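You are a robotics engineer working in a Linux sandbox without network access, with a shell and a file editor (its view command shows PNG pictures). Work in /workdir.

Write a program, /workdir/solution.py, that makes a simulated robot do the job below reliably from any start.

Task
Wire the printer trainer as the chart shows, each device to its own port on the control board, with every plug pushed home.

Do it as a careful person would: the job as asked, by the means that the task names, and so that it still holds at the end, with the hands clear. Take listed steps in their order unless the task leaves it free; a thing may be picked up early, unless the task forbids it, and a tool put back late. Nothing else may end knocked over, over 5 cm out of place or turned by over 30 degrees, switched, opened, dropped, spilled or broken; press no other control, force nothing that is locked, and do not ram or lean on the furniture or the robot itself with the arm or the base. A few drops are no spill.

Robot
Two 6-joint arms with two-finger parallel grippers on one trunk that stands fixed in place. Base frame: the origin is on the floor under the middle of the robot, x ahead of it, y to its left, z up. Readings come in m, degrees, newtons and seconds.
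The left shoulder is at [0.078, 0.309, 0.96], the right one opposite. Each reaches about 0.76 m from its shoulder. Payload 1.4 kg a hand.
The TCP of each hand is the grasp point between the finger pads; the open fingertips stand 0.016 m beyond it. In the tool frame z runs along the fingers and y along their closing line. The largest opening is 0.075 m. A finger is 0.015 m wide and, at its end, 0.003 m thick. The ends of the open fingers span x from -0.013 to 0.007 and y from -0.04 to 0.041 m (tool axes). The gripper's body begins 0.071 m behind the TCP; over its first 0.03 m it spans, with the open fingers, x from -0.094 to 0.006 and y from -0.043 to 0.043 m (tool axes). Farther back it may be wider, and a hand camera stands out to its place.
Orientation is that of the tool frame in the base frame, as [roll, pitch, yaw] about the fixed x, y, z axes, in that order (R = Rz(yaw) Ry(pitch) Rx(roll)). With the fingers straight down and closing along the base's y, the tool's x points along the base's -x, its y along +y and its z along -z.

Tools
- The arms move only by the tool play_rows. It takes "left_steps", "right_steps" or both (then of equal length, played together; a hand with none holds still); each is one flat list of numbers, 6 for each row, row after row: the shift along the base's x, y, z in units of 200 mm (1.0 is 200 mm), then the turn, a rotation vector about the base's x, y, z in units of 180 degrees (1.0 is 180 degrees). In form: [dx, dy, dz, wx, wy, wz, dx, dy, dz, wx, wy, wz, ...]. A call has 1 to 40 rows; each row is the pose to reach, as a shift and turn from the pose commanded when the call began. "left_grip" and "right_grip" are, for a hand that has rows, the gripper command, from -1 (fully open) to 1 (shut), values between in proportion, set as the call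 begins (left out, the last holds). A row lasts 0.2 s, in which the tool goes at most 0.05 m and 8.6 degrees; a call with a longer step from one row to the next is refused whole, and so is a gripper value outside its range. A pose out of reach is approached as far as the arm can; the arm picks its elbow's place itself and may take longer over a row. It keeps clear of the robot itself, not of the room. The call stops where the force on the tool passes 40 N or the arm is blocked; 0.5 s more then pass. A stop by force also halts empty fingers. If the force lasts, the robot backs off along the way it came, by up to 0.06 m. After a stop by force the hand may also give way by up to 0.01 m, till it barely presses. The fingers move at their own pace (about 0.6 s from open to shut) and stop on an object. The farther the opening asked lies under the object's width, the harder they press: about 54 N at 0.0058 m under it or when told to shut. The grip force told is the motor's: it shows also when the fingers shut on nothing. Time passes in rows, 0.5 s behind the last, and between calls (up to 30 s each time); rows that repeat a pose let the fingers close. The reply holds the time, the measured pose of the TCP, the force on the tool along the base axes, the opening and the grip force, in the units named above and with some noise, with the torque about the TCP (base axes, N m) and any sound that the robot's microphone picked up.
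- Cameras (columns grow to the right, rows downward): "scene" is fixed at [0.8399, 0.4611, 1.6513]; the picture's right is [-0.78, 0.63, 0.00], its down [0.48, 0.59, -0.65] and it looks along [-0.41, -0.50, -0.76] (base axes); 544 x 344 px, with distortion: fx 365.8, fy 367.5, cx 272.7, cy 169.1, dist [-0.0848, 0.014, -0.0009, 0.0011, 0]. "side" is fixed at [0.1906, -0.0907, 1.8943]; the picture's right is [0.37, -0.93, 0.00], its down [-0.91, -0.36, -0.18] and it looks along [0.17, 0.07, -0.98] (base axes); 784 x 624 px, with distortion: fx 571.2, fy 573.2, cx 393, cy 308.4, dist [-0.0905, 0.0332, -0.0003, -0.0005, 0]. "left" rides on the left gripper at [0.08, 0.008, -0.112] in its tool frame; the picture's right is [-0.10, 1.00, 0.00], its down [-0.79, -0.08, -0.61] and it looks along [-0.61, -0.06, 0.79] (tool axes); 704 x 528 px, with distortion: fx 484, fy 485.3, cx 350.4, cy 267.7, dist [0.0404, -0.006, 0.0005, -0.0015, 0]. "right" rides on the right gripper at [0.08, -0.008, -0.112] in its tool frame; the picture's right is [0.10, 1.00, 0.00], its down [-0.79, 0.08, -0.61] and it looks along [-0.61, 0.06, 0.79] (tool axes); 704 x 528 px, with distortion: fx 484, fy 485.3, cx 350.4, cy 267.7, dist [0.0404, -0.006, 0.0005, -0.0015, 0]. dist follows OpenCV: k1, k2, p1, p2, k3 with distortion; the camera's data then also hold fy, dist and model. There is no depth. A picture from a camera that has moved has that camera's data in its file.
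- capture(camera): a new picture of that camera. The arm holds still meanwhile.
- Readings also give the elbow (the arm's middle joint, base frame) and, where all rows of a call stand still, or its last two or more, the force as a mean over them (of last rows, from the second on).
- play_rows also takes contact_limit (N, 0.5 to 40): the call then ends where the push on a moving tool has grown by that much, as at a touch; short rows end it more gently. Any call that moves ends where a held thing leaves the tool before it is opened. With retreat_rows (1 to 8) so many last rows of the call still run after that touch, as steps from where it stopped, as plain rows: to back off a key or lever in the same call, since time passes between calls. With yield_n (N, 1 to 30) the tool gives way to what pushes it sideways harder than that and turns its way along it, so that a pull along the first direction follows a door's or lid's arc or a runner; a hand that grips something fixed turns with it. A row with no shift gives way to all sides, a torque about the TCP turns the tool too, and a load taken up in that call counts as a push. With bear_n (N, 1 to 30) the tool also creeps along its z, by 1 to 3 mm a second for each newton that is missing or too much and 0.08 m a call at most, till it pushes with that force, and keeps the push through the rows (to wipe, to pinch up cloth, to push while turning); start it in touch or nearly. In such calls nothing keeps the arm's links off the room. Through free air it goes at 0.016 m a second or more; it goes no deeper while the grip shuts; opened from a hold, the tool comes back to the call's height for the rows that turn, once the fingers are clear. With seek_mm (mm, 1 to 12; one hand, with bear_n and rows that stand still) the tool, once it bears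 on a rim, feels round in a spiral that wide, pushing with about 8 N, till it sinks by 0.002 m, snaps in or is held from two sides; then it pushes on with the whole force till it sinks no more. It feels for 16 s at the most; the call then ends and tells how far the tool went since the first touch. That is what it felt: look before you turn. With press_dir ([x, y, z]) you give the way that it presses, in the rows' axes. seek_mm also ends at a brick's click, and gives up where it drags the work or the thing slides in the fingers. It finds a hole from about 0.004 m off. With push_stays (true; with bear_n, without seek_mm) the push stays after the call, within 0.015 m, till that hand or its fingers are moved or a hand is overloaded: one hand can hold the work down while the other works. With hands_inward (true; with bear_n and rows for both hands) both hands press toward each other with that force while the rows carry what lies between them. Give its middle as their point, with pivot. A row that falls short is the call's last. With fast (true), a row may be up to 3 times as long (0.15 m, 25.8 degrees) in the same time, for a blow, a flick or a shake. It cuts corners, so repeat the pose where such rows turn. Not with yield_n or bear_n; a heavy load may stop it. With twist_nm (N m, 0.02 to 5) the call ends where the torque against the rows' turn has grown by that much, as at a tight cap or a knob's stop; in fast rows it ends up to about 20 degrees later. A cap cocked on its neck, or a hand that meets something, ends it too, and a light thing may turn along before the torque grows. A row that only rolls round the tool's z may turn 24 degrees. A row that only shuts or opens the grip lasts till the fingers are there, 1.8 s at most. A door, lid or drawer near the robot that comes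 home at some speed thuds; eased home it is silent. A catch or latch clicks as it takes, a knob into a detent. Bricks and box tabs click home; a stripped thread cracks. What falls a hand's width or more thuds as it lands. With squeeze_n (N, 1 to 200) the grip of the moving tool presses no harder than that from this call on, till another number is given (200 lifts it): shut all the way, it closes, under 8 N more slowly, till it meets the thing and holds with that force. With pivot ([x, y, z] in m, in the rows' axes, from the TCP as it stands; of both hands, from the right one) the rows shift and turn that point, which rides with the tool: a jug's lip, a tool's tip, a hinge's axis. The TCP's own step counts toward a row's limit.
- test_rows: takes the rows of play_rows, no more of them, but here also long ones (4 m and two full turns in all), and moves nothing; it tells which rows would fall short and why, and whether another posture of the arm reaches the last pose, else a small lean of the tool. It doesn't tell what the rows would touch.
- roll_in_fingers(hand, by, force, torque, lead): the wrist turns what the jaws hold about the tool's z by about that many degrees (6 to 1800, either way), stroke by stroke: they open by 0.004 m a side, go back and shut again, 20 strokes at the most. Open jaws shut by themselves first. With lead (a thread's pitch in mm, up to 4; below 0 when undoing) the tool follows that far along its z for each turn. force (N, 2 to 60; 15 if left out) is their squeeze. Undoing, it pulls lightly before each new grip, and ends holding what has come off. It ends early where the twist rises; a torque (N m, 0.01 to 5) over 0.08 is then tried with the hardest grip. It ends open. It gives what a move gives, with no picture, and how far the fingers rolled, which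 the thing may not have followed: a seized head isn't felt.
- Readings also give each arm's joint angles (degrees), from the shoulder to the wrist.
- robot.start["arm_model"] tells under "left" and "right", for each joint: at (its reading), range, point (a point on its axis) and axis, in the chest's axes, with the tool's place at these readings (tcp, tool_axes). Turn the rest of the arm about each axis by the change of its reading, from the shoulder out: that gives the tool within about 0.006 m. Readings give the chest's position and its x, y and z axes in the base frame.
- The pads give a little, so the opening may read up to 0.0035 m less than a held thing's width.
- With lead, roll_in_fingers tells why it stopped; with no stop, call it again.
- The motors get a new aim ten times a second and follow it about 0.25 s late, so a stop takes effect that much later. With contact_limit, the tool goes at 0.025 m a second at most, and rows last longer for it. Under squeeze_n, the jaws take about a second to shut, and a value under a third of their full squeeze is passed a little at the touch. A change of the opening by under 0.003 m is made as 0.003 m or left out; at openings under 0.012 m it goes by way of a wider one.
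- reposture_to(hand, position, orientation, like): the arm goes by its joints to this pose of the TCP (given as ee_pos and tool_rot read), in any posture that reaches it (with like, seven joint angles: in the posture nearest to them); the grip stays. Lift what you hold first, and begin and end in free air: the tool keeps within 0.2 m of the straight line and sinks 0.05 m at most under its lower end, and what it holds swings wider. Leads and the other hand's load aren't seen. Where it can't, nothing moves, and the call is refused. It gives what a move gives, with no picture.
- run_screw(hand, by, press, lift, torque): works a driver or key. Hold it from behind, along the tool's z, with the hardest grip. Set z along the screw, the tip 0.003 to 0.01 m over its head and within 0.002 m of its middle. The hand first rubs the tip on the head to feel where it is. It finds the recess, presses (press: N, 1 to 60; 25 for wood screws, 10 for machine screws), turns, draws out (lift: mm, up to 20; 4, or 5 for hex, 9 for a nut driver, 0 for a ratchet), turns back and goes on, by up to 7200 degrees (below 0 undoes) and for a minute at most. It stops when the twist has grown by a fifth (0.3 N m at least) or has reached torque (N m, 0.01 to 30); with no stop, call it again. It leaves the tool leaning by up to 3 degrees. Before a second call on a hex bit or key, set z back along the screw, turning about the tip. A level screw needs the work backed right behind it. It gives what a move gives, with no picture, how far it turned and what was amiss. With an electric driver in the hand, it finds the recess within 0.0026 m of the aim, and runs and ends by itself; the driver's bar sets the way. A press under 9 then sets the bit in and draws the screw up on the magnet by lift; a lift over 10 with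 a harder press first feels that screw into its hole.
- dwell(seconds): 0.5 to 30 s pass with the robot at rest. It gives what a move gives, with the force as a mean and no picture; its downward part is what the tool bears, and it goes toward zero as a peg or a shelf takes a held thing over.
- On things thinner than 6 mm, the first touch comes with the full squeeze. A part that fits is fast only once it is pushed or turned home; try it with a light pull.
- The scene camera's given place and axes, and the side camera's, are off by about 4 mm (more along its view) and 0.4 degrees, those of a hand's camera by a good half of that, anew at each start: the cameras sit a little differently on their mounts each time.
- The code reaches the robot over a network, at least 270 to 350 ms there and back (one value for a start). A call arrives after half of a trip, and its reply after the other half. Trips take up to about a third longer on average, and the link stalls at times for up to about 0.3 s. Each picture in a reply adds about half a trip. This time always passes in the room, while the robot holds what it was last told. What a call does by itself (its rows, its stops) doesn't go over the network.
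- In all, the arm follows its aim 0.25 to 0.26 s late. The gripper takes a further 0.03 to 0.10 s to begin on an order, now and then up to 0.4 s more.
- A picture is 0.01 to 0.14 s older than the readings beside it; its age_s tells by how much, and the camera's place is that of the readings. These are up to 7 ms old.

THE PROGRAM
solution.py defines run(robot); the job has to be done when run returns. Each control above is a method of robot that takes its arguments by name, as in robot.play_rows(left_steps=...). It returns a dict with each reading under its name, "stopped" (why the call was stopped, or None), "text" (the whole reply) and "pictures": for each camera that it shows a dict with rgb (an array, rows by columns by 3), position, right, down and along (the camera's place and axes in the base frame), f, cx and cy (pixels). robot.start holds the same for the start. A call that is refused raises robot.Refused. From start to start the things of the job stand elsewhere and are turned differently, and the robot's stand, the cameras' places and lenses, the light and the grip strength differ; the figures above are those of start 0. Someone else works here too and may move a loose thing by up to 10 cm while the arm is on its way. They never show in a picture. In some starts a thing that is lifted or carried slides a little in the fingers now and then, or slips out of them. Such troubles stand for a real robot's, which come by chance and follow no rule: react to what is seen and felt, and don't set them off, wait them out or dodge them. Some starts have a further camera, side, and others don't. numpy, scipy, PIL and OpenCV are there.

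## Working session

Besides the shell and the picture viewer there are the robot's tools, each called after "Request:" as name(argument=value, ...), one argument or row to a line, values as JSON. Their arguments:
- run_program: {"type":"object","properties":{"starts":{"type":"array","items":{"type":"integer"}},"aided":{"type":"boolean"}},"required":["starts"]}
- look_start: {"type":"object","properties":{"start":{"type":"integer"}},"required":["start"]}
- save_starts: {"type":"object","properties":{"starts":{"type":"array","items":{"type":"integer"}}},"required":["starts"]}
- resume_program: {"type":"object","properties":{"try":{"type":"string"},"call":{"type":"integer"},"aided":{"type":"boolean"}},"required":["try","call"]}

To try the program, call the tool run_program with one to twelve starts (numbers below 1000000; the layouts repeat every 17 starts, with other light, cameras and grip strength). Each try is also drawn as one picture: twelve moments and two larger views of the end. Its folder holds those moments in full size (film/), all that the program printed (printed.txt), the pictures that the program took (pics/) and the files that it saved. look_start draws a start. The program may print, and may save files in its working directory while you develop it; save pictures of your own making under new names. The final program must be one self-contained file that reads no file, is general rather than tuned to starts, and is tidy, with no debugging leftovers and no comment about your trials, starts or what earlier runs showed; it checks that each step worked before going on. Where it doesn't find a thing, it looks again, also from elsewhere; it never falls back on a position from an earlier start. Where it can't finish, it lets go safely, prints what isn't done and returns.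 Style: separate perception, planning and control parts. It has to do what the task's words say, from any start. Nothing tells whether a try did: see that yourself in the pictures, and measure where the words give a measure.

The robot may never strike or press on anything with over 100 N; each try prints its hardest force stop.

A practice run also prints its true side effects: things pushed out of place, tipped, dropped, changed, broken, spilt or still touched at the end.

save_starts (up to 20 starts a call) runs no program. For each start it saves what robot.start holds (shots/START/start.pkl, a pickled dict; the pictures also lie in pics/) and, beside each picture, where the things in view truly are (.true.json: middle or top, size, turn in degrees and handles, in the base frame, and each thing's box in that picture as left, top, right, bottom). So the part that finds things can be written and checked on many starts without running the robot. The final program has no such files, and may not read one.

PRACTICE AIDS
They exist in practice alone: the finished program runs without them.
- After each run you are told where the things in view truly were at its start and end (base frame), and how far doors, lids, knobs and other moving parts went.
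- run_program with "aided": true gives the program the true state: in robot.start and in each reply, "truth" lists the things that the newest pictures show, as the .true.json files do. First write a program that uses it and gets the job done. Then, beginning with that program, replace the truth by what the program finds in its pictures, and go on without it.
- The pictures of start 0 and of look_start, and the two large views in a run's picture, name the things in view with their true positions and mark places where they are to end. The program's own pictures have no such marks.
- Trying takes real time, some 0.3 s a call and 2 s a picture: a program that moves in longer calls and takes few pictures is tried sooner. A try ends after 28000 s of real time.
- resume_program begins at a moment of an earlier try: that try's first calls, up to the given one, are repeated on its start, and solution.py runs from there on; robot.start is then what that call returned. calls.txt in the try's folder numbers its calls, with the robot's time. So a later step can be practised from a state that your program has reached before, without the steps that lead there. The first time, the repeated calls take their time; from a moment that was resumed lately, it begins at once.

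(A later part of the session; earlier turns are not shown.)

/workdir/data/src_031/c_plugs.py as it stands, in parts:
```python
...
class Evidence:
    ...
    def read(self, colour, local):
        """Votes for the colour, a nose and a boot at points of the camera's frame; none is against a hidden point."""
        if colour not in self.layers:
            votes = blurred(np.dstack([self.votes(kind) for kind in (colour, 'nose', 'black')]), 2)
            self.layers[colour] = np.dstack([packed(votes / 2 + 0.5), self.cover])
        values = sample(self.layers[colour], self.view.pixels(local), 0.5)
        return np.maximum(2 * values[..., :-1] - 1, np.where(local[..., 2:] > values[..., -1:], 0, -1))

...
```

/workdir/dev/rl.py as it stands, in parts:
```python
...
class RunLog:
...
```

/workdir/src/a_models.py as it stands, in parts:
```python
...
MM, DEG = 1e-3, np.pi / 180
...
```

Request:
run_program(
  starts=[1,2,3,5,7,8,10,11,13,14,15,16],
  aided=true,
)

```text
start 1: the program ran to its end; ended at 210 s after 74 calls; force stops 1, the hardest at 40 N; side effects: none; picture: runs/031_start1/film.png
truly, at the start (base frame, m): black lead middle [0.338, 0.299, 0.743]; black plug middle [0.32, 0.202, 0.746], turned -179.0 degrees; black plug middle [0.36, 0.203, 0.746], turned -179.0 degrees; black lead middle [0.392, -0.315, 0.744]; black plug middle [0.334, -0.232, 0.746], turned 24.0 degrees; black plug middle [0.371, -0.22, 0.746], turned 25.0 degrees; black lead middle [0.475, 0.341, 0.743]; black plug middle [0.439, 0.249, 0.746], turned 171.0 degrees; black plug middle [0.479, 0.243, 0.746], turned 171.0 degrees; black lead middle [0.461, -0.313, 0.744]; black plug middle [0.465, -0.214, 0.746], turned -13.0 degrees; black plug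 middle [0.504, -0.223, 0.746], turned -14.0 degrees; yellow lead middle [0.545, 0.345, 0.743]; yellow plug middle [0.518, 0.251, 0.746], turned 176.0 degrees; yellow plug middle [0.558, 0.248, 0.746], turned 176.0 degrees; blue lead middle [0.543, -0.365, 0.743]
truly, at the end (base frame, m): black lead middle [0.338, 0.299, 0.743]; black plug middle [0.32, 0.202, 0.746], turned -179.0 degrees; black plug middle [0.36, 0.203, 0.746], turned -179.0 degrees; black lead middle [0.392, -0.315, 0.744]; black plug middle [0.334, -0.232, 0.746], turned 24.0 degrees; black plug middle [0.371, -0.22, 0.746], turned 25.0 degrees; black lead middle [0.475, 0.341, 0.743]; black plug middle [0.439, 0.249, 0.746], turned 171.0 degrees; black plug middle [0.479, 0.243, 0.746], turned 171.0 degrees; black lead middle [0.461, -0.313, 0.744]; black plug middle [0.465, -0.214, 0.746], turned -13.0 degrees; black plug middle [0.504, -0.223, 0.746], turned -14.0 degrees; yellow lead middle [0.545, 0.345, 0.743]; yellow plug middle [0.518, 0.251, 0.746], turned 176.0 degrees; yellow plug middle [0.558, 0.248, 0.746], turned 176.0 degrees; blue lead middle [0.543, -0.365, 0.743]

start 2: the program ran to its end; ended at 1878 s after 742 calls; force stops 197, the hardest at 40 N; side effects: none; picture: runs/031_start2/film.png
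truly, at the start (base frame, m): black lead middle [0.285, 0.134, 0.743]; black plug middle [0.261, 0.038, 0.746], turned 178.0 degrees; black plug middle [0.301, 0.036, 0.746], turned 178.0 degrees; black lead middle [0.303, -0.628, 0.744]; black plug middle [0.293, -0.53, 0.746], turned -7.0 degrees; black plug middle [0.333, -0.532, 0.746], turned -7.0 degrees; black lead middle [0.387, 0.15, 0.744]; black plug middle [0.346, 0.06, 0.746], turned 166.0 degrees; black plug middle [0.382, 0.051, 0.746], turned 168.0 degrees; black lead middle [0.292, -0.573, 0.743]; black plug middle [0.274, -0.476, 0.746], turned -1.0 degrees; black plug middle [0.314, -0.476, 0.746], turned -1.0 degrees; yellow lead middle [0.433, 0.14, 0.744]; yellow plug middle [0.43, 0.04, 0.746], turned -172.0 degrees; yellow plug middle [0.469, 0.05, 0.746], turned -171.0 degrees; blue lead middle [0.463, -0.626, 0.743]
truly, at the end (base frame, m): black lead middle [0.285, 0.134, 0.743]; black plug middle [0.261, 0.038, 0.746], turned 178.0 degrees; black plug middle [0.301, 0.036, 0.746], turned 178.0 degrees; black lead middle [0.303, -0.628, 0.744]; black plug middle [0.293, -0.53, 0.746], turned -7.0 degrees; black plug middle [0.333, -0.532, 0.746], turned -7.0 degrees; black lead middle [0.387, 0.15, 0.744]; black plug middle [0.346, 0.06, 0.746], turned 166.0 degrees; black plug middle [0.382, 0.051, 0.746], turned 168.0 degrees; black lead middle [0.292, -0.573, 0.743]; black plug middle [0.314, -0.476, 0.746], turned -1.0 degrees; yellow lead middle [0.433, 0.14, 0.744]; yellow plug middle [0.43, 0.04, 0.746], turned -172.0 degrees; yellow plug middle [0.469, 0.05, 0.746], turned -171.0 degrees; blue lead middle [0.463, -0.626, 0.743]; blue plug middle [0.455, -0.528, 0.746],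 turned -7.0 degrees

start 3: the program ran to its end; ended at 195 s after 64 calls; force stops 0; side effects: none; picture: runs/031_start3/film.png
truly, at the start (base frame, m): black lead middle [0.325, 0.096, 0.745]; black plug middle [0.244, 0.041, 0.746], turned 139.0 degrees; black plug middle [0.274, 0.01, 0.746], turned 140.0 degrees; black lead middle [0.381, -0.656, 0.743]; black plug middle [0.356, -0.561, 0.746], turned 3.0 degrees; black plug middle [0.392, -0.558, 0.746], turned 5.0 degrees; black lead middle [0.352, 0.151, 0.744]; black plug middle [0.347, 0.054, 0.746], turned -169.0 degrees; black plug middle [0.389, 0.058, 0.747], turned -168.0 degrees; black lead middle [0.317, -0.562, 0.743]; black plug middle [0.323, -0.463, 0.746], turned -15.0 degrees; black plug middle [0.362, -0.474, 0.746], turned -15.0 degrees; yellow lead middle [0.431, 0.086, 0.743]; yellow plug middle [0.423, -0.013, 0.746], turned -173.0 degrees; yellow plug middle [0.463, -0.007, 0.746], turned -173.0 degrees; blue lead middle [0.51, -0.604, 0.743]
truly, at the end (base frame, m): black lead middle [0.325, 0.096, 0.745]; black plug middle [0.244, 0.041, 0.746], turned 139.0 degrees; black plug middle [0.274, 0.01, 0.746], turned 140.0 degrees; black lead middle [0.381, -0.656, 0.743]; black plug middle [0.356, -0.561, 0.746], turned 3.0 degrees; black plug middle [0.392, -0.558, 0.746], turned 5.0 degrees; black lead middle [0.352, 0.151, 0.744]; black plug middle [0.347, 0.054, 0.746], turned -169.0 degrees; black plug middle [0.389, 0.058, 0.747], turned -168.0 degrees; black lead middle [0.317, -0.562, 0.743]; black plug middle [0.323, -0.463, 0.746], turned -15.0 degrees; black plug middle [0.362, -0.474, 0.746], turned -15.0 degrees; yellow lead middle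 [0.431, 0.086, 0.743]; yellow plug middle [0.423, -0.013, 0.746], turned -172.0 degrees; yellow plug middle [0.463, -0.007, 0.746], turned -173.0 degrees; blue lead middle [0.51, -0.604, 0.743]

start 5: the program ran to its end; ended at 191 s after 63 calls; force stops 0; side effects: none; picture: runs/031_start5/film.png
truly, at the start (base frame, m): black lead middle [0.362, 0.26, 0.743]; black plug middle [0.347, 0.162, 0.746], turned -176.0 degrees; black plug middle [0.387, 0.165, 0.746], turned -176.0 degrees; black lead middle [0.418, -0.485, 0.744]; black plug middle [0.371, -0.398, 0.746], turned 19.0 degrees; black plug middle [0.404, -0.386, 0.746], turned 15.0 degrees; black lead middle [0.393, 0.183, 0.744]; black plug middle [0.394, 0.085, 0.746], turned -167.0 degrees; black plug middle [0.433, 0.092, 0.746], turned -167.0 degrees; black lead middle [0.467, -0.477, 0.744]; black plug middle [0.472, -0.375, 0.746], turned -10.0 degrees; black plug middle [0.509, -0.391, 0.746], turned -10.0 degrees; yellow lead middle [0.488, 0.172, 0.743]; yellow plug middle [0.516, 0.078, 0.746], turned -152.0 degrees; yellow plug middle [0.552, 0.097, 0.746], turned -152.0 degrees; blue lead middle [0.573, -0.483, 0.743]
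truly, at the end (base frame, m): black lead middle [0.362, 0.26, 0.743]; black plug middle [0.347, 0.162, 0.746], turned -176.0 degrees; black plug middle [0.394, 0.165, 0.746], turned -173.0 degrees; black lead middle [0.418, -0.485, 0.744]; black plug middle [0.371, -0.398, 0.746], turned 19.0 degrees; black plug middle [0.404, -0.386, 0.746], turned 15.0 degrees; black lead middle [0.487, 0.111, 0.749]; black plug middle [0.394, 0.073, 0.746], turned 123.0 degrees; black plug middle [0.42, 0.04, 0.758], turned 126.0 degrees; black lead middle [0.467, -0.477, 0.744]; black plug middle [0.472, -0.375, 0.746], turned -10.0 degrees; black plug middle [0.509, -0.391, 0.746], turned -10.0 degrees; yellow lead middle [0.488, 0.172, 0.743]; yellow plug middle [0.516, 0.078, 0.746], turned -152.0 degrees; yellow plug middle [0.552, 0.097, 0.746], turned -152.0 degrees; blue lead middle [0.573, -0.483, 0.743]

start 7: the program ran to its end; ended at 182 s after 63 calls; force stops 0; side effects: none; picture: runs/031_start7/film.png
truly, at the start (base frame, m): black lead middle [0.345, 0.255, 0.743]; black plug middle [0.34, 0.156, 0.746], turned -171.0 degrees; black plug middle [0.38, 0.162, 0.746], turned -171.0 degrees; black lead middle [0.415, -0.405, 0.743]; black plug middle [0.35, -0.33, 0.746], turned 29.0 degrees; black plug middle [0.385, -0.31, 0.746], turned 29.0 degrees; black lead middle [0.423, 0.307, 0.743]; black plug middle [0.424, 0.205, 0.746], turned -173.0 degrees; black plug middle [0.456, 0.219, 0.746], turned -172.0 degrees; black lead middle [0.501, -0.438, 0.744]; black plug middle [0.48, -0.336, 0.746], turned 2.0 degrees; black plug middle [0.523, -0.346, 0.746], turned 5.0 degrees; yellow lead middle [0.501, 0.289, 0.743];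 yellow plug middle [0.509, 0.193, 0.746], turned -163.0 degrees; yellow plug middle [0.548, 0.201, 0.746], turned -163.0 degrees; blue lead middle [0.553, -0.465, 0.744]
truly, at the end (base frame, m): black lead middle [0.468, 0.172, 0.749]; black plug middle [0.364, 0.141, 0.746], turned 115.0 degrees; black plug middle [0.42, 0.087, 0.758], turned 133.0 degrees; black lead middle [0.415, -0.405, 0.743]; black plug middle [0.35, -0.33, 0.746], turned 29.0 degrees; black plug middle [0.385, -0.31, 0.746], turned 29.0 degrees; black lead middle [0.423, 0.307, 0.743]; black plug middle [0.424, 0.205, 0.746], turned -173.0 degrees; black plug middle [0.456, 0.219, 0.746], turned -172.0 degrees; black lead middle [0.501, -0.438, 0.744]; black plug middle [0.48, -0.336, 0.746], turned 2.0 degrees; black plug middle [0.523, -0.346, 0.746], turned 5.0 degrees; yellow lead middle [0.501, 0.289, 0.743]; yellow plug middle [0.509, 0.193, 0.746], turned -163.0 degrees; yellow plug middle [0.548, 0.201, 0.746], turned -163.0 degrees; blue lead middle [0.553, -0.465, 0.744]

start 8: the program ran to its end; ended at 194 s after 62 calls; force stops 0; side effects: none; picture: runs/031_start8/film.png
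truly, at the start (base frame, m): black lead middle [0.287, 0.216, 0.743]; black plug middle [0.267, 0.119, 0.746], turned -180.0 degrees; black plug middle [0.307, 0.119, 0.746], turned -180.0 degrees; black lead middle [0.229, -0.546, 0.743]; black plug middle [0.228, -0.447, 0.746], turned -11.0 degrees; black plug middle [0.267, -0.455, 0.746], turned -11.0 degrees; black lead middle [0.342, 0.125, 0.743]; black plug middle [0.316, 0.03, 0.746], turned 178.0 degrees; black plug middle [0.356, 0.029, 0.746], turned 178.0 degrees; black lead middle [0.428, -0.526, 0.743]; black plug middle [0.385, -0.437, 0.746], turned 14.0 degrees; black plug middle [0.424, -0.427, 0.746], turned 14.0 degrees; yellow lead middle [0.449, 0.139, 0.743]; yellow plug middle [0.398, 0.055, 0.746], turned 160.0 degrees; yellow plug middle [0.435, 0.041, 0.746], turned 160.0 degrees; blue lead middle [0.531, -0.566, 0.743]
truly, at the end (base frame, m): black lead middle [0.287, 0.216, 0.743]; black plug middle [0.267, 0.119, 0.746], turned -180.0 degrees; black plug middle [0.307, 0.119, 0.746], turned -180.0 degrees; black lead middle [0.229, -0.546, 0.743]; black plug middle [0.228, -0.447, 0.746], turned -11.0 degrees; black plug middle [0.267, -0.455, 0.746], turned -11.0 degrees; black lead middle [0.417, 0.055, 0.753]; black plug middle [0.319, 0.022, 0.747], turned 117.0 degrees; black plug middle [0.355, -0.017, 0.758], turned 128.0 degrees; black lead middle [0.428, -0.526, 0.743]; black plug middle [0.385, -0.437, 0.746], turned 14.0 degrees; black plug middle [0.424, -0.427, 0.746], turned 14.0 degrees; yellow lead middle [0.449, 0.139, 0.743]; yellow plug middle [0.398, 0.055, 0.746], turned 160.0 degrees; yellow plug middle [0.435, 0.041, 0.746], turned 160.0 degrees; blue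 lead middle [0.531, -0.566, 0.743]

start 10: the program ran to its end; ended at 214 s after 83 calls; force stops 1, the hardest at 40 N; side effects: none; picture: runs/031_start10/film.png
truly, at the start (base frame, m): black lead middle [0.381, 0.106, 0.743]; black plug middle [0.347, 0.013, 0.746], turned 169.0 degrees; black plug middle [0.379, 0.009, 0.746], turned 169.0 degrees; black lead middle [0.318, -0.542, 0.743]; black plug middle [0.33, -0.444, 0.746], turned -18.0 degrees; black plug middle [0.368, -0.456, 0.746], turned -18.0 degrees; black lead middle [0.442, 0.086, 0.744]; black plug middle [0.438, -0.013, 0.746], turned -171.0 degrees; black plug middle [0.476, -0.006, 0.746], turned -170.0 degrees; black lead middle [0.449, -0.582, 0.743]; black plug middle [0.441, -0.484, 0.746], turned -7.0 degrees; black plug middle [0.481, -0.488, 0.746], turned -7.0 degrees; yellow lead middle [0.55, 0.106, 0.743]; yellow plug middle [0.517, 0.013, 0.746], turned 172.0 degrees; yellow plug middle [0.557, 0.007, 0.746], turned 172.0 degrees; blue lead middle [0.551, -0.568, 0.743]
truly, at the end (base frame, m): black lead middle [0.377, 0.106, 0.743]; black plug middle [0.347, 0.013, 0.746], turned 170.0 degrees; black plug middle [0.379, 0.008, 0.746], turned 170.0 degrees; black lead middle [0.318, -0.542, 0.743]; black plug middle [0.33, -0.444, 0.746], turned -18.0 degrees; black plug middle [0.368, -0.456, 0.746], turned -18.0 degrees; black lead middle [0.421, 0.022, 0.748]; black plug middle [0.476, -0.064, 0.758], turned -139.0 degrees; black plug middle [0.505, -0.025, 0.746], turned -133.0 degrees; black lead middle [0.449, -0.582, 0.743]; black plug middle [0.441, -0.484, 0.746], turned -7.0 degrees; black plug middle [0.481, -0.488, 0.746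], turned -7.0 degrees; yellow lead middle [0.55, 0.106, 0.743]; yellow plug middle [0.517, 0.013, 0.746], turned 172.0 degrees; yellow plug middle [0.557, 0.007, 0.746], turned 172.0 degrees; blue lead middle [0.551, -0.568, 0.743]

start 11: the program ran to its end; ended at 266 s after 96 calls; force stops 0; side effects: none; picture: runs/031_start11/film.png
truly, at the start (base frame, m): black lead middle [0.354, 0.249, 0.743]; black plug middle [0.3, 0.167, 0.746], turned 159.0 degrees; black plug middle [0.337, 0.152, 0.746], turned 159.0 degrees; black lead middle [0.297, -0.516, 0.743]; black plug middle [0.329, -0.422, 0.746], turned -30.0 degrees; black plug middle [0.363, -0.442, 0.746], turned -30.0 degrees; black lead middle [0.316, 0.173, 0.747]; black plug middle [0.325, 0.078, 0.746], turned -165.0 degrees; black plug middle [0.364, 0.088, 0.746], turned -165.0 degrees; black lead middle [0.392, -0.46, 0.743]; black plug middle [0.396, -0.36, 0.746], turned -17.0 degrees; black plug middle [0.434, -0.371, 0.746], turned -17.0 degrees; yellow lead middle [0.442, 0.202, 0.743]; yellow plug middle [0.461, 0.106, 0.746], turned -157.0 degrees; yellow plug middle [0.498, 0.121, 0.746], turned -157.0 degrees; blue lead middle [0.594, -0.443, 0.743]
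truly, at the end (base frame, m): black lead middle [0.354, 0.249, 0.743]; black plug middle [0.3, 0.167, 0.746], turned 159.0 degrees; black plug middle [0.337, 0.152, 0.746], turned 159.0 degrees; black lead middle [0.297, -0.516, 0.743]; black plug middle [0.329, -0.422, 0.746], turned -30.0 degrees; black plug middle [0.363, -0.442, 0.746], turned -30.0 degrees; black lead middle [0.316, 0.173, 0.747]; black plug middle [0.325, 0.078, 0.746], turned -165.0 degrees; black plug middle [0.364, 0.088, 0.746], turned -165.0 degrees; black lead middle [0.392, -0.46, 0.743]; black plug middle [0.396, -0.36, 0.746], turned -17.0 degrees; black plug middle [0.434, -0.371, 0.746], turned -17.0 degrees; yellow lead middle [0.465, 0.175, 0.743]; yellow plug middle [0.461, 0.08, 0.746], turned -166.0 degrees; yellow plug middle [0.49, 0.078, 0.746], turned -178.0 degrees; blue lead middle [0.594, -0.443, 0.743]

start 13: the program ran to its end; ended at 187 s after 64 calls; force stops 0; side effects: none; picture: runs/031_start13/film.png
truly, at the start (base frame, m): black lead middle [0.233, 0.129, 0.743]; black plug middle [0.229, 0.03, 0.746], turned -171.0 degrees; black plug middle [0.268, 0.037, 0.746], turned -171.0 degrees; black lead middle [0.223, -0.573, 0.743]; black plug middle [0.252, -0.478, 0.746], turned -29.0 degrees; black plug middle [0.287, -0.498, 0.746], turned -29.0 degrees; black lead middle [0.395, 0.127, 0.743]; black plug middle [0.344, 0.042, 0.746], turned 161.0 degrees; black plug middle [0.381, 0.029, 0.746], turned 161.0 degrees; black lead middle [0.407, -0.584, 0.743]; black plug middle [0.388, -0.487, 0.746], turned -1.0 degrees; black plug middle [0.428, -0.487, 0.746], turned -1.0 degrees; yellow lead middle [0.459, 0.153,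 0.743]; yellow plug middle [0.431, 0.058, 0.746], turned 175.0 degrees; yellow plug middle [0.471, 0.055, 0.746], turned 175.0 degrees; blue lead middle [0.526, -0.612, 0.743]
truly, at the end (base frame, m): black lead middle [0.233, 0.129, 0.743]; black plug middle [0.229, 0.03, 0.746], turned -171.0 degrees; black plug middle [0.268, 0.037, 0.746], turned -171.0 degrees; black lead middle [0.223, -0.573, 0.743]; black plug middle [0.252, -0.478, 0.746], turned -29.0 degrees; black plug middle [0.287, -0.498, 0.746], turned -29.0 degrees; black lead middle [0.334, 0.042, 0.745]; black plug middle [0.265, -0.036, 0.746], turned 157.0 degrees; black plug middle [0.358, -0.064, 0.759], turned -178.0 degrees; black lead middle [0.407, -0.584, 0.743]; black plug middle [0.388, -0.487, 0.746], turned -1.0 degrees; black plug middle [0.428, -0.487, 0.746], turned -1.0 degrees; yellow lead middle [0.459, 0.153, 0.743]; yellow plug middle [0.431, 0.058, 0.746], turned 175.0 degrees; yellow plug middle [0.471, 0.055, 0.746], turned 175.0 degrees; blue lead middle [0.526, -0.612, 0.743]

start 14: the program ran to its end; ended at 320 s after 115 calls; force stops 0; side effects: none; picture: runs/031_start14/film.png
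truly, at the start (base frame, m): black lead middle [0.257, 0.302, 0.743]; black plug middle [0.251, 0.203, 0.746], turned -172.0 degrees; black plug middle [0.29, 0.209, 0.746], turned -172.0 degrees; black lead middle [0.257, -0.431, 0.743]; black plug middle [0.288, -0.337, 0.746], turned -29.0 degrees; black plug middle [0.323, -0.356, 0.746], turned -29.0 degrees; black lead middle [0.328, 0.256, 0.743]; black plug middle [0.33, 0.157, 0.746], turned -167.0 degrees; black plug middle [0.369, 0.166, 0.746], turned -167.0 degrees; black lead middle [0.409, -0.467, 0.743]; black plug middle [0.383, -0.369, 0.746], turned 7.0 degrees; black plug middle [0.407, -0.372, 0.746], turned 16.0 degrees; yellow lead middle [0.456, 0.253, 0.743]; yellow plug middle [0.421, 0.161, 0.746], turned 171.0 degrees; yellow plug middle [0.461, 0.155, 0.746], turned 171.0 degrees; blue lead middle [0.478, -0.453, 0.743]
truly, at the end (base frame, m): black lead middle [0.257, 0.302, 0.743]; black plug middle [0.251, 0.203, 0.746], turned -172.0 degrees; black plug middle [0.29, 0.209, 0.746], turned -172.0 degrees; black lead middle [0.257, -0.431, 0.743]; black plug middle [0.288, -0.337, 0.746], turned -29.0 degrees; black plug middle [0.323, -0.356, 0.746], turned -29.0 degrees; black lead middle [0.328, 0.256, 0.743]; black plug middle [0.335, 0.159, 0.746], turned -163.0 degrees; black plug middle [0.369, 0.166, 0.746], turned -167.0 degrees; black lead middle [0.409, -0.467, 0.743]; black plug middle [0.383, -0.369, 0.746], turned 7.0 degrees; black plug middle [0.407, -0.372, 0.746], turned 16.0 degrees; yellow lead middle [0.459, 0.248, 0.743]; yellow plug middle [0.421, 0.161, 0.746], turned 172.0 degrees; yellow plug middle [0.462, 0.147, 0.746], turned 171.0 degrees; blue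 lead middle [0.478, -0.453, 0.743]

start 15: the program ran to its end; ended at 194 s after 67 calls; force stops 0; side effects: none; picture: runs/031_start15/film.png
truly, at the start (base frame, m): black lead middle [0.328, 0.194, 0.743]; black plug middle [0.294, 0.099, 0.746], turned 171.0 degrees; black plug middle [0.332, 0.098, 0.746], turned 173.0 degrees; black lead middle [0.28, -0.498, 0.743]; black plug middle [0.287, -0.399, 0.746], turned -16.0 degrees; black plug middle [0.325, -0.41, 0.746], turned -16.0 degrees; black lead middle [0.394, 0.258, 0.743]; black plug middle [0.393, 0.163, 0.746], turned -169.0 degrees; black plug middle [0.414, 0.162, 0.746], turned -176.0 degrees; black lead middle [0.457, -0.468, 0.743]; black plug middle [0.425, -0.374, 0.746], turned 7.0 degrees; black plug middle [0.465, -0.369, 0.746], turned 7.0 degrees; yellow lead middle [0.489, 0.182, 0.743]; yellow plug middle [0.474, 0.087, 0.746], turned -175.0 degrees; yellow plug middle [0.513, 0.084, 0.746], turned -177.0 degrees; blue lead middle [0.532, -0.479, 0.743]
truly, at the end (base frame, m): black lead middle [0.42, 0.116, 0.747]; black plug middle [0.318, 0.082, 0.746], turned 114.0 degrees; black plug middle [0.367, 0.038, 0.758], turned 128.0 degrees; black lead middle [0.28, -0.498, 0.743]; black plug middle [0.287, -0.399, 0.746], turned -16.0 degrees; black plug middle [0.325, -0.41, 0.746], turned -16.0 degrees; black lead middle [0.394, 0.258, 0.743]; black plug middle [0.393, 0.163, 0.746], turned -169.0 degrees; black plug middle [0.414, 0.162, 0.746], turned -176.0 degrees; black lead middle [0.457, -0.468, 0.743]; black plug middle [0.425, -0.374, 0.746], turned 7.0 degrees; black plug middle [0.465, -0.369, 0.746], turned 7.0 degrees; yellow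 lead middle [0.489, 0.182, 0.743]; yellow plug middle [0.474, 0.086, 0.746], turned -175.0 degrees; yellow plug middle [0.513, 0.084, 0.746], turned -177.0 degrees; blue lead middle [0.532, -0.479, 0.743]

start 16: the program ran to its end; ended at 281 s after 96 calls; force stops 0; side effects: none; picture: runs/031_start16/film.png
truly, at the start (base frame, m): black lead middle [0.419, 0.299, 0.743]; black plug middle [0.35, 0.231, 0.746], turned 148.0 degrees; black plug middle [0.385, 0.205, 0.746], turned 151.0 degrees; black lead middle [0.374, -0.419, 0.743]; black plug middle [0.388, -0.321, 0.746], turned -20.0 degrees; black plug middle [0.426, -0.334, 0.746], turned -20.0 degrees; black lead middle [0.342, 0.244, 0.743]; black plug middle [0.32, 0.148, 0.746], turned 179.0 degrees; black plug middle [0.36, 0.147, 0.746], turned 178.0 degrees; black lead middle [0.499, -0.451, 0.743]; black plug middle [0.485, -0.353, 0.746], turned -3.0 degrees; black plug middle [0.525, -0.355, 0.746], turned -3.0 degrees; yellow lead middle [0.48, 0.298, 0.744]; yellow plug middle [0.467, 0.201, 0.746], turned -176.0 degrees; yellow plug middle [0.496, 0.201, 0.746], turned -180.0 degrees; blue lead middle [0.619, -0.462, 0.743]
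truly, at the end (base frame, m): black lead middle [0.419, 0.299, 0.743]; black plug middle [0.35, 0.231, 0.746], turned 148.0 degrees; black plug middle [0.385, 0.204, 0.746], turned 151.0 degrees; black lead middle [0.374, -0.419, 0.743]; black plug middle [0.388, -0.321, 0.746], turned -20.0 degrees; black plug middle [0.426, -0.334, 0.746], turned -20.0 degrees; black lead middle [0.342, 0.244, 0.743]; black plug middle [0.32, 0.148, 0.746], turned 179.0 degrees; black plug middle [0.36, 0.147, 0.746], turned 178.0 degrees; black lead middle [0.499, -0.451, 0.743]; black plug middle [0.485, -0.353, 0.746], turned -3.0 degrees; black plug middle [0.525, -0.355, 0.746], turned -3.0 degrees; yellow lead middle [0.48, 0.298, 0.744]; yellow plug middle [0.467, 0.201, 0.746], turned -176.0 degrees; yellow plug middle [0.496, 0.201, 0.746], turned -180.0 degrees; blue lead middle [0.619, -0.462, 0.743]
```

```bash
cd /workdir; grep -A22 -m1 Traceback runs/031_start3/out.txt | cut -c1-150; for s in 1 3 5 7 8 10 11 13 14 15 16; do grep -m1 -E '^[A-Za-z]*Error' runs/031_start$s/out.txt; done; sed -n 1,60p runs/031_start2/out.txt | cut -c1-200
```

```text
Traceback (most recent call last):
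  File "solution.py", line 2573, in _run2
    try: _run(ROBOT[0])
         ~~~~^^^^^^^^^^
  File "solution.py", line 2449, in run
    step()
    ~~~~^^
  File "solution.py", line 2435, in work
    self.round(sockets, anchor)
    ~~~~~~~~~~^^^^^^^^^^^^^^^^^
  File "solution.py", line 2503, in g
    try: r=f(self,*a,**k)
           ~^^^^^^^^^^^^^
  File "solution.py", line 2401, in round
    for _ in range(5 * self.take(plug, grasp)):
                       ~~~~~~~~~^^^^^^^^^^^^^
  File "solution.py", line 2503, in g
    try: r=f(self,*a,**k)
           ~^^^^^^^^^^^^^
  File "solution.py", line 2195, in take
    self.inspect(self.look())
    ~~~~~~~~~~~~^^^^^^^^^^^^^
  File "solution.py", line 2503, in g
TypeError: The numpy boolean negative, the `-` operator, is not supported, use the `~` operator or the logical_not function instead.
TypeError: The numpy boolean negative, the `-` operator, is not supported, use the `~` operator or the logical_not function instead.
TypeError: The numpy boolean negative, the `-` operator, is not supported, use the `~` operator or the logical_not function instead.
TypeError: The numpy boolean negative, the `-` operator, is not supported, use the `~` operator or the logical_not function instead.
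TypeError: The numpy boolean negative, the `-` operator, is not supported, use the `~` operator or the logical_not function instead.
TypeError: The numpy boolean negative, the `-` operator, is not supported, use the `~` operator or the logical_not function instead.
TypeError: The numpy boolean negative, the `-` operator, is not supported, use the `~` operator or the logical_not function instead.
TypeError: The numpy boolean negative, the `-` operator, is not supported, use the `~` operator or the logical_not function instead.
TypeError: The numpy boolean negative, the `-` operator, is not supported, use the `~` operator or the logical_not function instead.
TypeError: The numpy boolean negative, the `-` operator, is not supported, use the `~` operator or the logical_not function instead.
TypeError: The numpy boolean negative, the `-` operator, is not supported, use the `~` operator or the logical_not function instead.
   1    3.8    restate [ 0.43  0.93  0.61 -0.91  0.7   0.56]
   2    4.8    restate -> (array([ 0.42,  0.93,  0.61, -0.9 ,  0.7 ,  0.55]), False)
   KEYS {'taken': ''}
   4    6.6  look -> right [-56.  -3. 136.] [ 4. -6. -1.]  share 0.94 step 12.9
   6   11.6  look -> right [ 48. 149. 192.] [-60.   8.  -1.]  share 0.98 step 5.6
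   8   18.6  look -> right [ -1. -98. 139.] [60.  8.  0.]  share 0.96 step 1.0
  10   24.4  look -> right [ -2.  -1. 140.] [120.   8.   0.]  share 0.92 step 1.4
   KEYS {"left joints allow a turn about the tool's z of": '[50.0, -190.0]'}
  12   41.2    restate [-0.38 -0.55  0.61 -0.76  0.78  0.81]
  13   42.2    restate -> (array([-0.32, -0.64,  0.73, -0.78,  0.78,  0.82]), False)
  15   44.0  look -> left [-48. 150. 146.] [-120.  -12.    1.] UNREG share 0.38 step 4.5
  17   50.7  look -> left [-111.   92.  132.] [  3. -15.  -1.]  share 0.90 step 22.8
  19   55.6  look -> left [-54. 102. 155.] [58.  9. -3.]  share 0.94 step 8.6
  21   61.5  look -> left [-50. 203. 134.] [-30. -34.   0.]  share 0.92 step 0.8
  23   67.0  look -> left [ 50. 198. 145.] [-90. -35.   1.]  share 0.96 step 2.8
  25   72.1    look -> left [  0.  99. 191.] [-31. -35.  -0.]  share 0.96 step 1.0
  25   72.1  locate_chart -> (array([187.1, -76.4,  -0. ]), -6)
  25   72.1  check_sockets 
  25   72.1  check_sockets -> port HEAT:-0.22 HEATER:-0.26 port FAN:-0.26 FAN:-0.33 port STOP:-0.29 END STOP:-0.28 port E:-0.3 EXTRUDER:-0.36 port Z:-0.31 Z MOTOR:-0.35 port Y:-0.34 Y MOTOR:-0.33 port
  27   77.1  look -> left [  2. 300. 142.] [-60. -13.  -0.]  share 0.99 step 0.6
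  29   82.5  look -> left [  2. 251. 139.] [-120.    8.   -0.]  share 1.00 step 1.4
  31   88.7  look -> left [-150.  253.  140.] [-30. -12.  -0.]  share 0.94 step 0.9
  34  102.3  look -> right [  -2. -250.  143.] [60.  8.  0.]  share 0.97 step 1.2
  36  106.5  look -> right [-150. -252.  138.] [ 30. -12.   0.]  share 0.91 step 2.5
  38  114.0  look -> right [   0. -202.  143.] [-90.   8.   0.]  share 0.88 step 1.4
  38  114.0  note_plugs -> 
                      black [ -96. -237.    7.] [89.  0. -4.] q3.79/4 [err [-10.5  -0.7   0.6] yaw -1.0 tilt 90] 
                      black [-64. 301.   6.] [-104.    1.    3.] q3.00/3 [no truth] 
                      black [-27. 292.   6.] [-100.    4.    2.] q2.63/3 [err [-13.4  -8.1   0.4] yaw 166.0 tilt 90] 
                      black [-136. -236.    6.] [90. -0. -2.] q3.65/4 [no truth] 
                      black [-109.  277.    7.] [-92.   2.   1.] q2.86/3 [err [-9.9 -1.1  0.6] yaw 178.0 tilt 90] 
                      black [-109. -287.    6.] [120.  -4.  -1.] q1.10/2 [no truth] 
                      black [ -78. -295.    7.] [-55.   4.  -5.] q0.93/2 [err [-10.5  -4.7   1.2] yaw -7.0 tilt 90] 
  38  114.0  note_plugs -> 
                      yellow [ 20. 281.   6.] [-82.   1.   2.] q2.62/3 [err [ -2.  -10.3   0.4] yaw 168.0 tilt 90] 
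                      yellow [ 59. 291.   6.] [-80.   0.   4.] q1.82/2 [err [-11.3  10.7   0.2] yaw -172.0 tilt 89] 
  38  114.0  note_plugs -> 
                      blue [  85. -293.    6.] [81.  2. -4.] q3.18/4 [no truth] 
                      blue [223.  33.  58.] [80.  2. 94.] q0.91/2 [no truth] 
  38  114.0  note_plugs -> 
                      red [228. 222.   7.] [-108.   -2.    7.] q3.39/4 [no truth] 
                      red [208.  35.  31.] [83. -0. 96.] q1.06/2 [no truth] 
  38  114.0  round ======== ['port HEAT'] anchor None
  40  133.7      look -> right [ -0.   1. 193.] [ -0. -35.   0.]  share 0.67 step 0.4
  40  133.7    locate_chart -> (array([187.6, -71.4,  -0. ]), -6)
  42  140.1    look -> right [148.  47. 140.] [120.   8.  -0.]  share 0.82 step 2.5
  44  143.7    look -> right [148.  -5. 131.] [120.   8.   1.]  share 0.83 step 1.0
  44  143.7    note_plugs -> 
                      red [227. 220.   6.] [-106.    3.    3.] q1.50/2 [no truth] 
                      red [265. 209.   6.] [-104.    2.   -3.] q0.73/1 [no truth] 
  44  143.7    choose_grasp -> right [227. 220.   6.] cost 16.1 [ 50. -35.   0.] hold [ 4.6  0.  10.6] 121.9 open 37 
   >> stopped in row 19 (right hand): the force on the tool passed its limit at 40 N (the readings are from after the stop); the commanded pose is now the measured one []
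   KEYS {'stops so far': '1, the hardest at 40 N', 'stopped in row 19 (right hand)': 'the force on the tool passed its limit at 40 N (the readings are from after the stop); the commanded pose is now t
   >> stopped in row 2 (right hand): the force on the tool passed its limit at 40 N (the readings are from after the stop); the commanded pose is now the measured one ['row 2 (row 2: the arm is stretc
   KEYS {'right hand out of reach, approached as far as the arm can': 'row 2 (row 2: the arm is stretched; short by 0.021 m and 1.0 degrees)', 'stopped in row 2 (right hand)': 'the force on the tool p
  46  153.5      !! travel the right arm was stopped
Trying again, as the right arm was stopped.
  46  153.5  round ======== ['port HEAT'] anchor None
   >> stopped in row 4 (right hand): the force on the tool passed its limit at 40 N (the readings are from after the stop); the commanded pose is now the measured one []
   KEYS {'stopped in row 4 (right hand)': 'the force on the tool passed its limit at 40 N (the readings are from after the stop); the commanded pose is now the measured one'}
```

```bash
cd /workdir; sed -n 60,100p runs/031_start2/out.txt | cut -c1-220; python3 - <<'EOF'
exec(open('/workdir/dev/rl.py').read().split("if __name__")[0])
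for r in ('031_2','029_2'):
    R=RunLog(r)
    for e in R.L[:16:3]: print(r,e['n'],e['hand'],e['trainer'][:3,3],e['state'][24:27]*1e3,e['state'][:6]/DEG)
EOF
```

```text
   KEYS {'stopped in row 4 (right hand)': 'the force on the tool passed its limit at 40 N (the readings are from after the stop); the commanded pose is now the measured one'}
   >> stopped in row 3 (right hand): the force on the tool passed its limit at 40 N (the readings are from after the stop); the commanded pose is now the measured one []
   KEYS {'stopped in row 3 (right hand)': 'the force on the tool passed its limit at 40 N (the readings are from after the stop); the commanded pose is now the measured one'}
  48  156.7      !! travel the right arm was stopped
Trying again, as the right arm was stopped.
  48  156.7  round ======== ['port HEAT'] anchor None
   >> stopped in row 4 (right hand): the force on the tool passed its limit at 40 N (the readings are from after the stop); the commanded pose is now the measured one []
   >> stopped in row 4 (right hand): the force on the tool passed its limit at 40 N (the readings are from after the stop); the commanded pose is now the measured one []
  50  160.0      !! travel the right arm was stopped
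Trying again, as the right arm was stopped.
  50  160.0  round ======== ['port HEAT'] anchor None
   >> stopped in row 4 (right hand): the force on the tool passed its limit at 40 N (the readings are from after the stop); the commanded pose is now the measured one []
   >> stopped in row 3 (right hand): the force on the tool passed its limit at 40 N (the readings are from after the stop); the commanded pose is now the measured one []
  52  163.1      !! travel the right arm was stopped
Trying again, as the right arm was stopped.
  52  163.1  round ======== ['port HEAT'] anchor None
   >> stopped in row 3 (right hand): the force on the tool passed its limit at 40 N (the readings are from after the stop); the commanded pose is now the measured one []
   >> stopped in row 3 (right hand): the force on the tool passed its limit at 40 N (the readings are from after the stop); the commanded pose is now the measured one []
  54  166.2      !! travel the right arm was stopped
Trying again, as the right arm was stopped.
  54  166.2  round ======== ['port HEAT'] anchor None
   >> stopped in row 4 (right hand): the force on the tool passed its limit at 40 N (the readings are from after the stop); the commanded pose is now the measured one []
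   >> stopped in row 3 (right hand): the force on the tool passed its limit at 40 N (the readings are from after the stop); the commanded pose is now the measured one []
  56  169.4      !! travel the right arm was stopped
Trying again, as the right arm was stopped.
  56  169.4  round ======== ['port HEAT'] anchor None
   >> stopped in row 3 (right hand): the force on the tool passed its limit at 40 N (the readings are from after the stop); the commanded pose is now the measured one []
   >> stopped in row 4 (right hand): the force on the tool passed its limit at 40 N (the readings are from after the stop); the commanded pose is now the measured one []
  58  172.4      !! travel the right arm was stopped
Trying again, as the right arm was stopped.
  58  172.4  round ======== ['port HEAT'] anchor None
   >> stopped in row 3 (right hand): the force on the tool passed its limit at 40 N (the readings are from after the stop); the commanded pose is now the measured one []
  60  178.3        restate [-0.9   0.45  1.96 -1.22  0.17  1.77]
  61  179.3        restate -> (array([-0.64,  0.45,  1.  , -0.78,  0.19,  1.15]), False)
  63  181.0      look -> right [ 98.  53. 140.] [-30. -35.  -1.]  share 0.93 step 0.8
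  63  181.0    locate_chart -> (array([187.7, -82.2,  -0. ]), -5)
  65  187.8    look -> right [148. 151. 146.] [-90.  28.   1.]  share 0.96 step 1.7
  66  192.1    travel -> lag [ 0.12 -2.02  1.44  3.    0.64 -0.69] F [8.6 5.4 0. ]
  67  192.1    look -> right [106. 206. 133.] [-60. -12.   4.]  share 0.96 step 10.6
  67  192.1    note_plugs -> 
                      red [227. 222.   6.] [-106.   -2.    1.] q1.74/2 [no truth] 
031_2 4 right [ 0.41 -0.23  0.74] [-15.81  -2.38  -2.09] [ 0.58  0.71 -0.14  4.12 -0.27 -2.88]
031_2 10 right [ 0.41 -0.23  0.74] [-27.46  -1.63   0.81] [ 1.22 -1.22  1.15  4.77  0.01 -0.92]
031_2 19 left [ 0.41 -0.23  0.74] [18.44 -3.7   1.39] [ 0.13 -0.06 -0.48 -2.81 -1.73  1.51]
031_2 25 left [ 0.41 -0.23  0.74] [18.32 -2.94  1.17] [-0.03 -0.39  0.42 -3.09 -1.84  1.13]
031_2 31 left [ 0.41 -0.23  0.74] [19.4  -2.41  1.22] [ 0.08 -0.28  0.59 -3.14 -1.88  0.97]
031_2 38 right [ 0.41 -0.23  0.74] [-27.08  -2.11   1.16] [ 1.05 -0.53  1.1   4.63 -0.13 -0.63]
029_2 4 right [ 0.41 -0.23  0.74] [-15.77  -2.34  -2.07] [ 0.58  0.71 -0.14  4.1  -0.27 -2.88]
029_2 10 right [ 0.41 -0.23  0.74] [-27.32  -1.92   0.59] [ 1.18 -1.2   1.13  4.75  0.01 -0.9 ]
029_2 19 left [ 0.41 -0.23  0.74] [16.74 -3.1   3.57] [-0.14 -0.44  0.3  -3.13 -1.95  0.9 ]
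029_2 25 left [ 0.41 -0.23  0.74] [17.7  -3.98  2.59] [-0.1  -0.85 -0.2  -2.89 -1.89  1.01]
029_2 32 right [ 0.41 -0.23  0.74] [-28.47  -1.95   0.4 ] [ 1.22 -1.42  1.47  4.62  0.   -0.81]
029_2 38 right [ 0.41 -0.23  0.74] [-27.5   -1.7    1.66] [ 1.13 -1.04  0.66  4.81 -0.13 -0.67]
```

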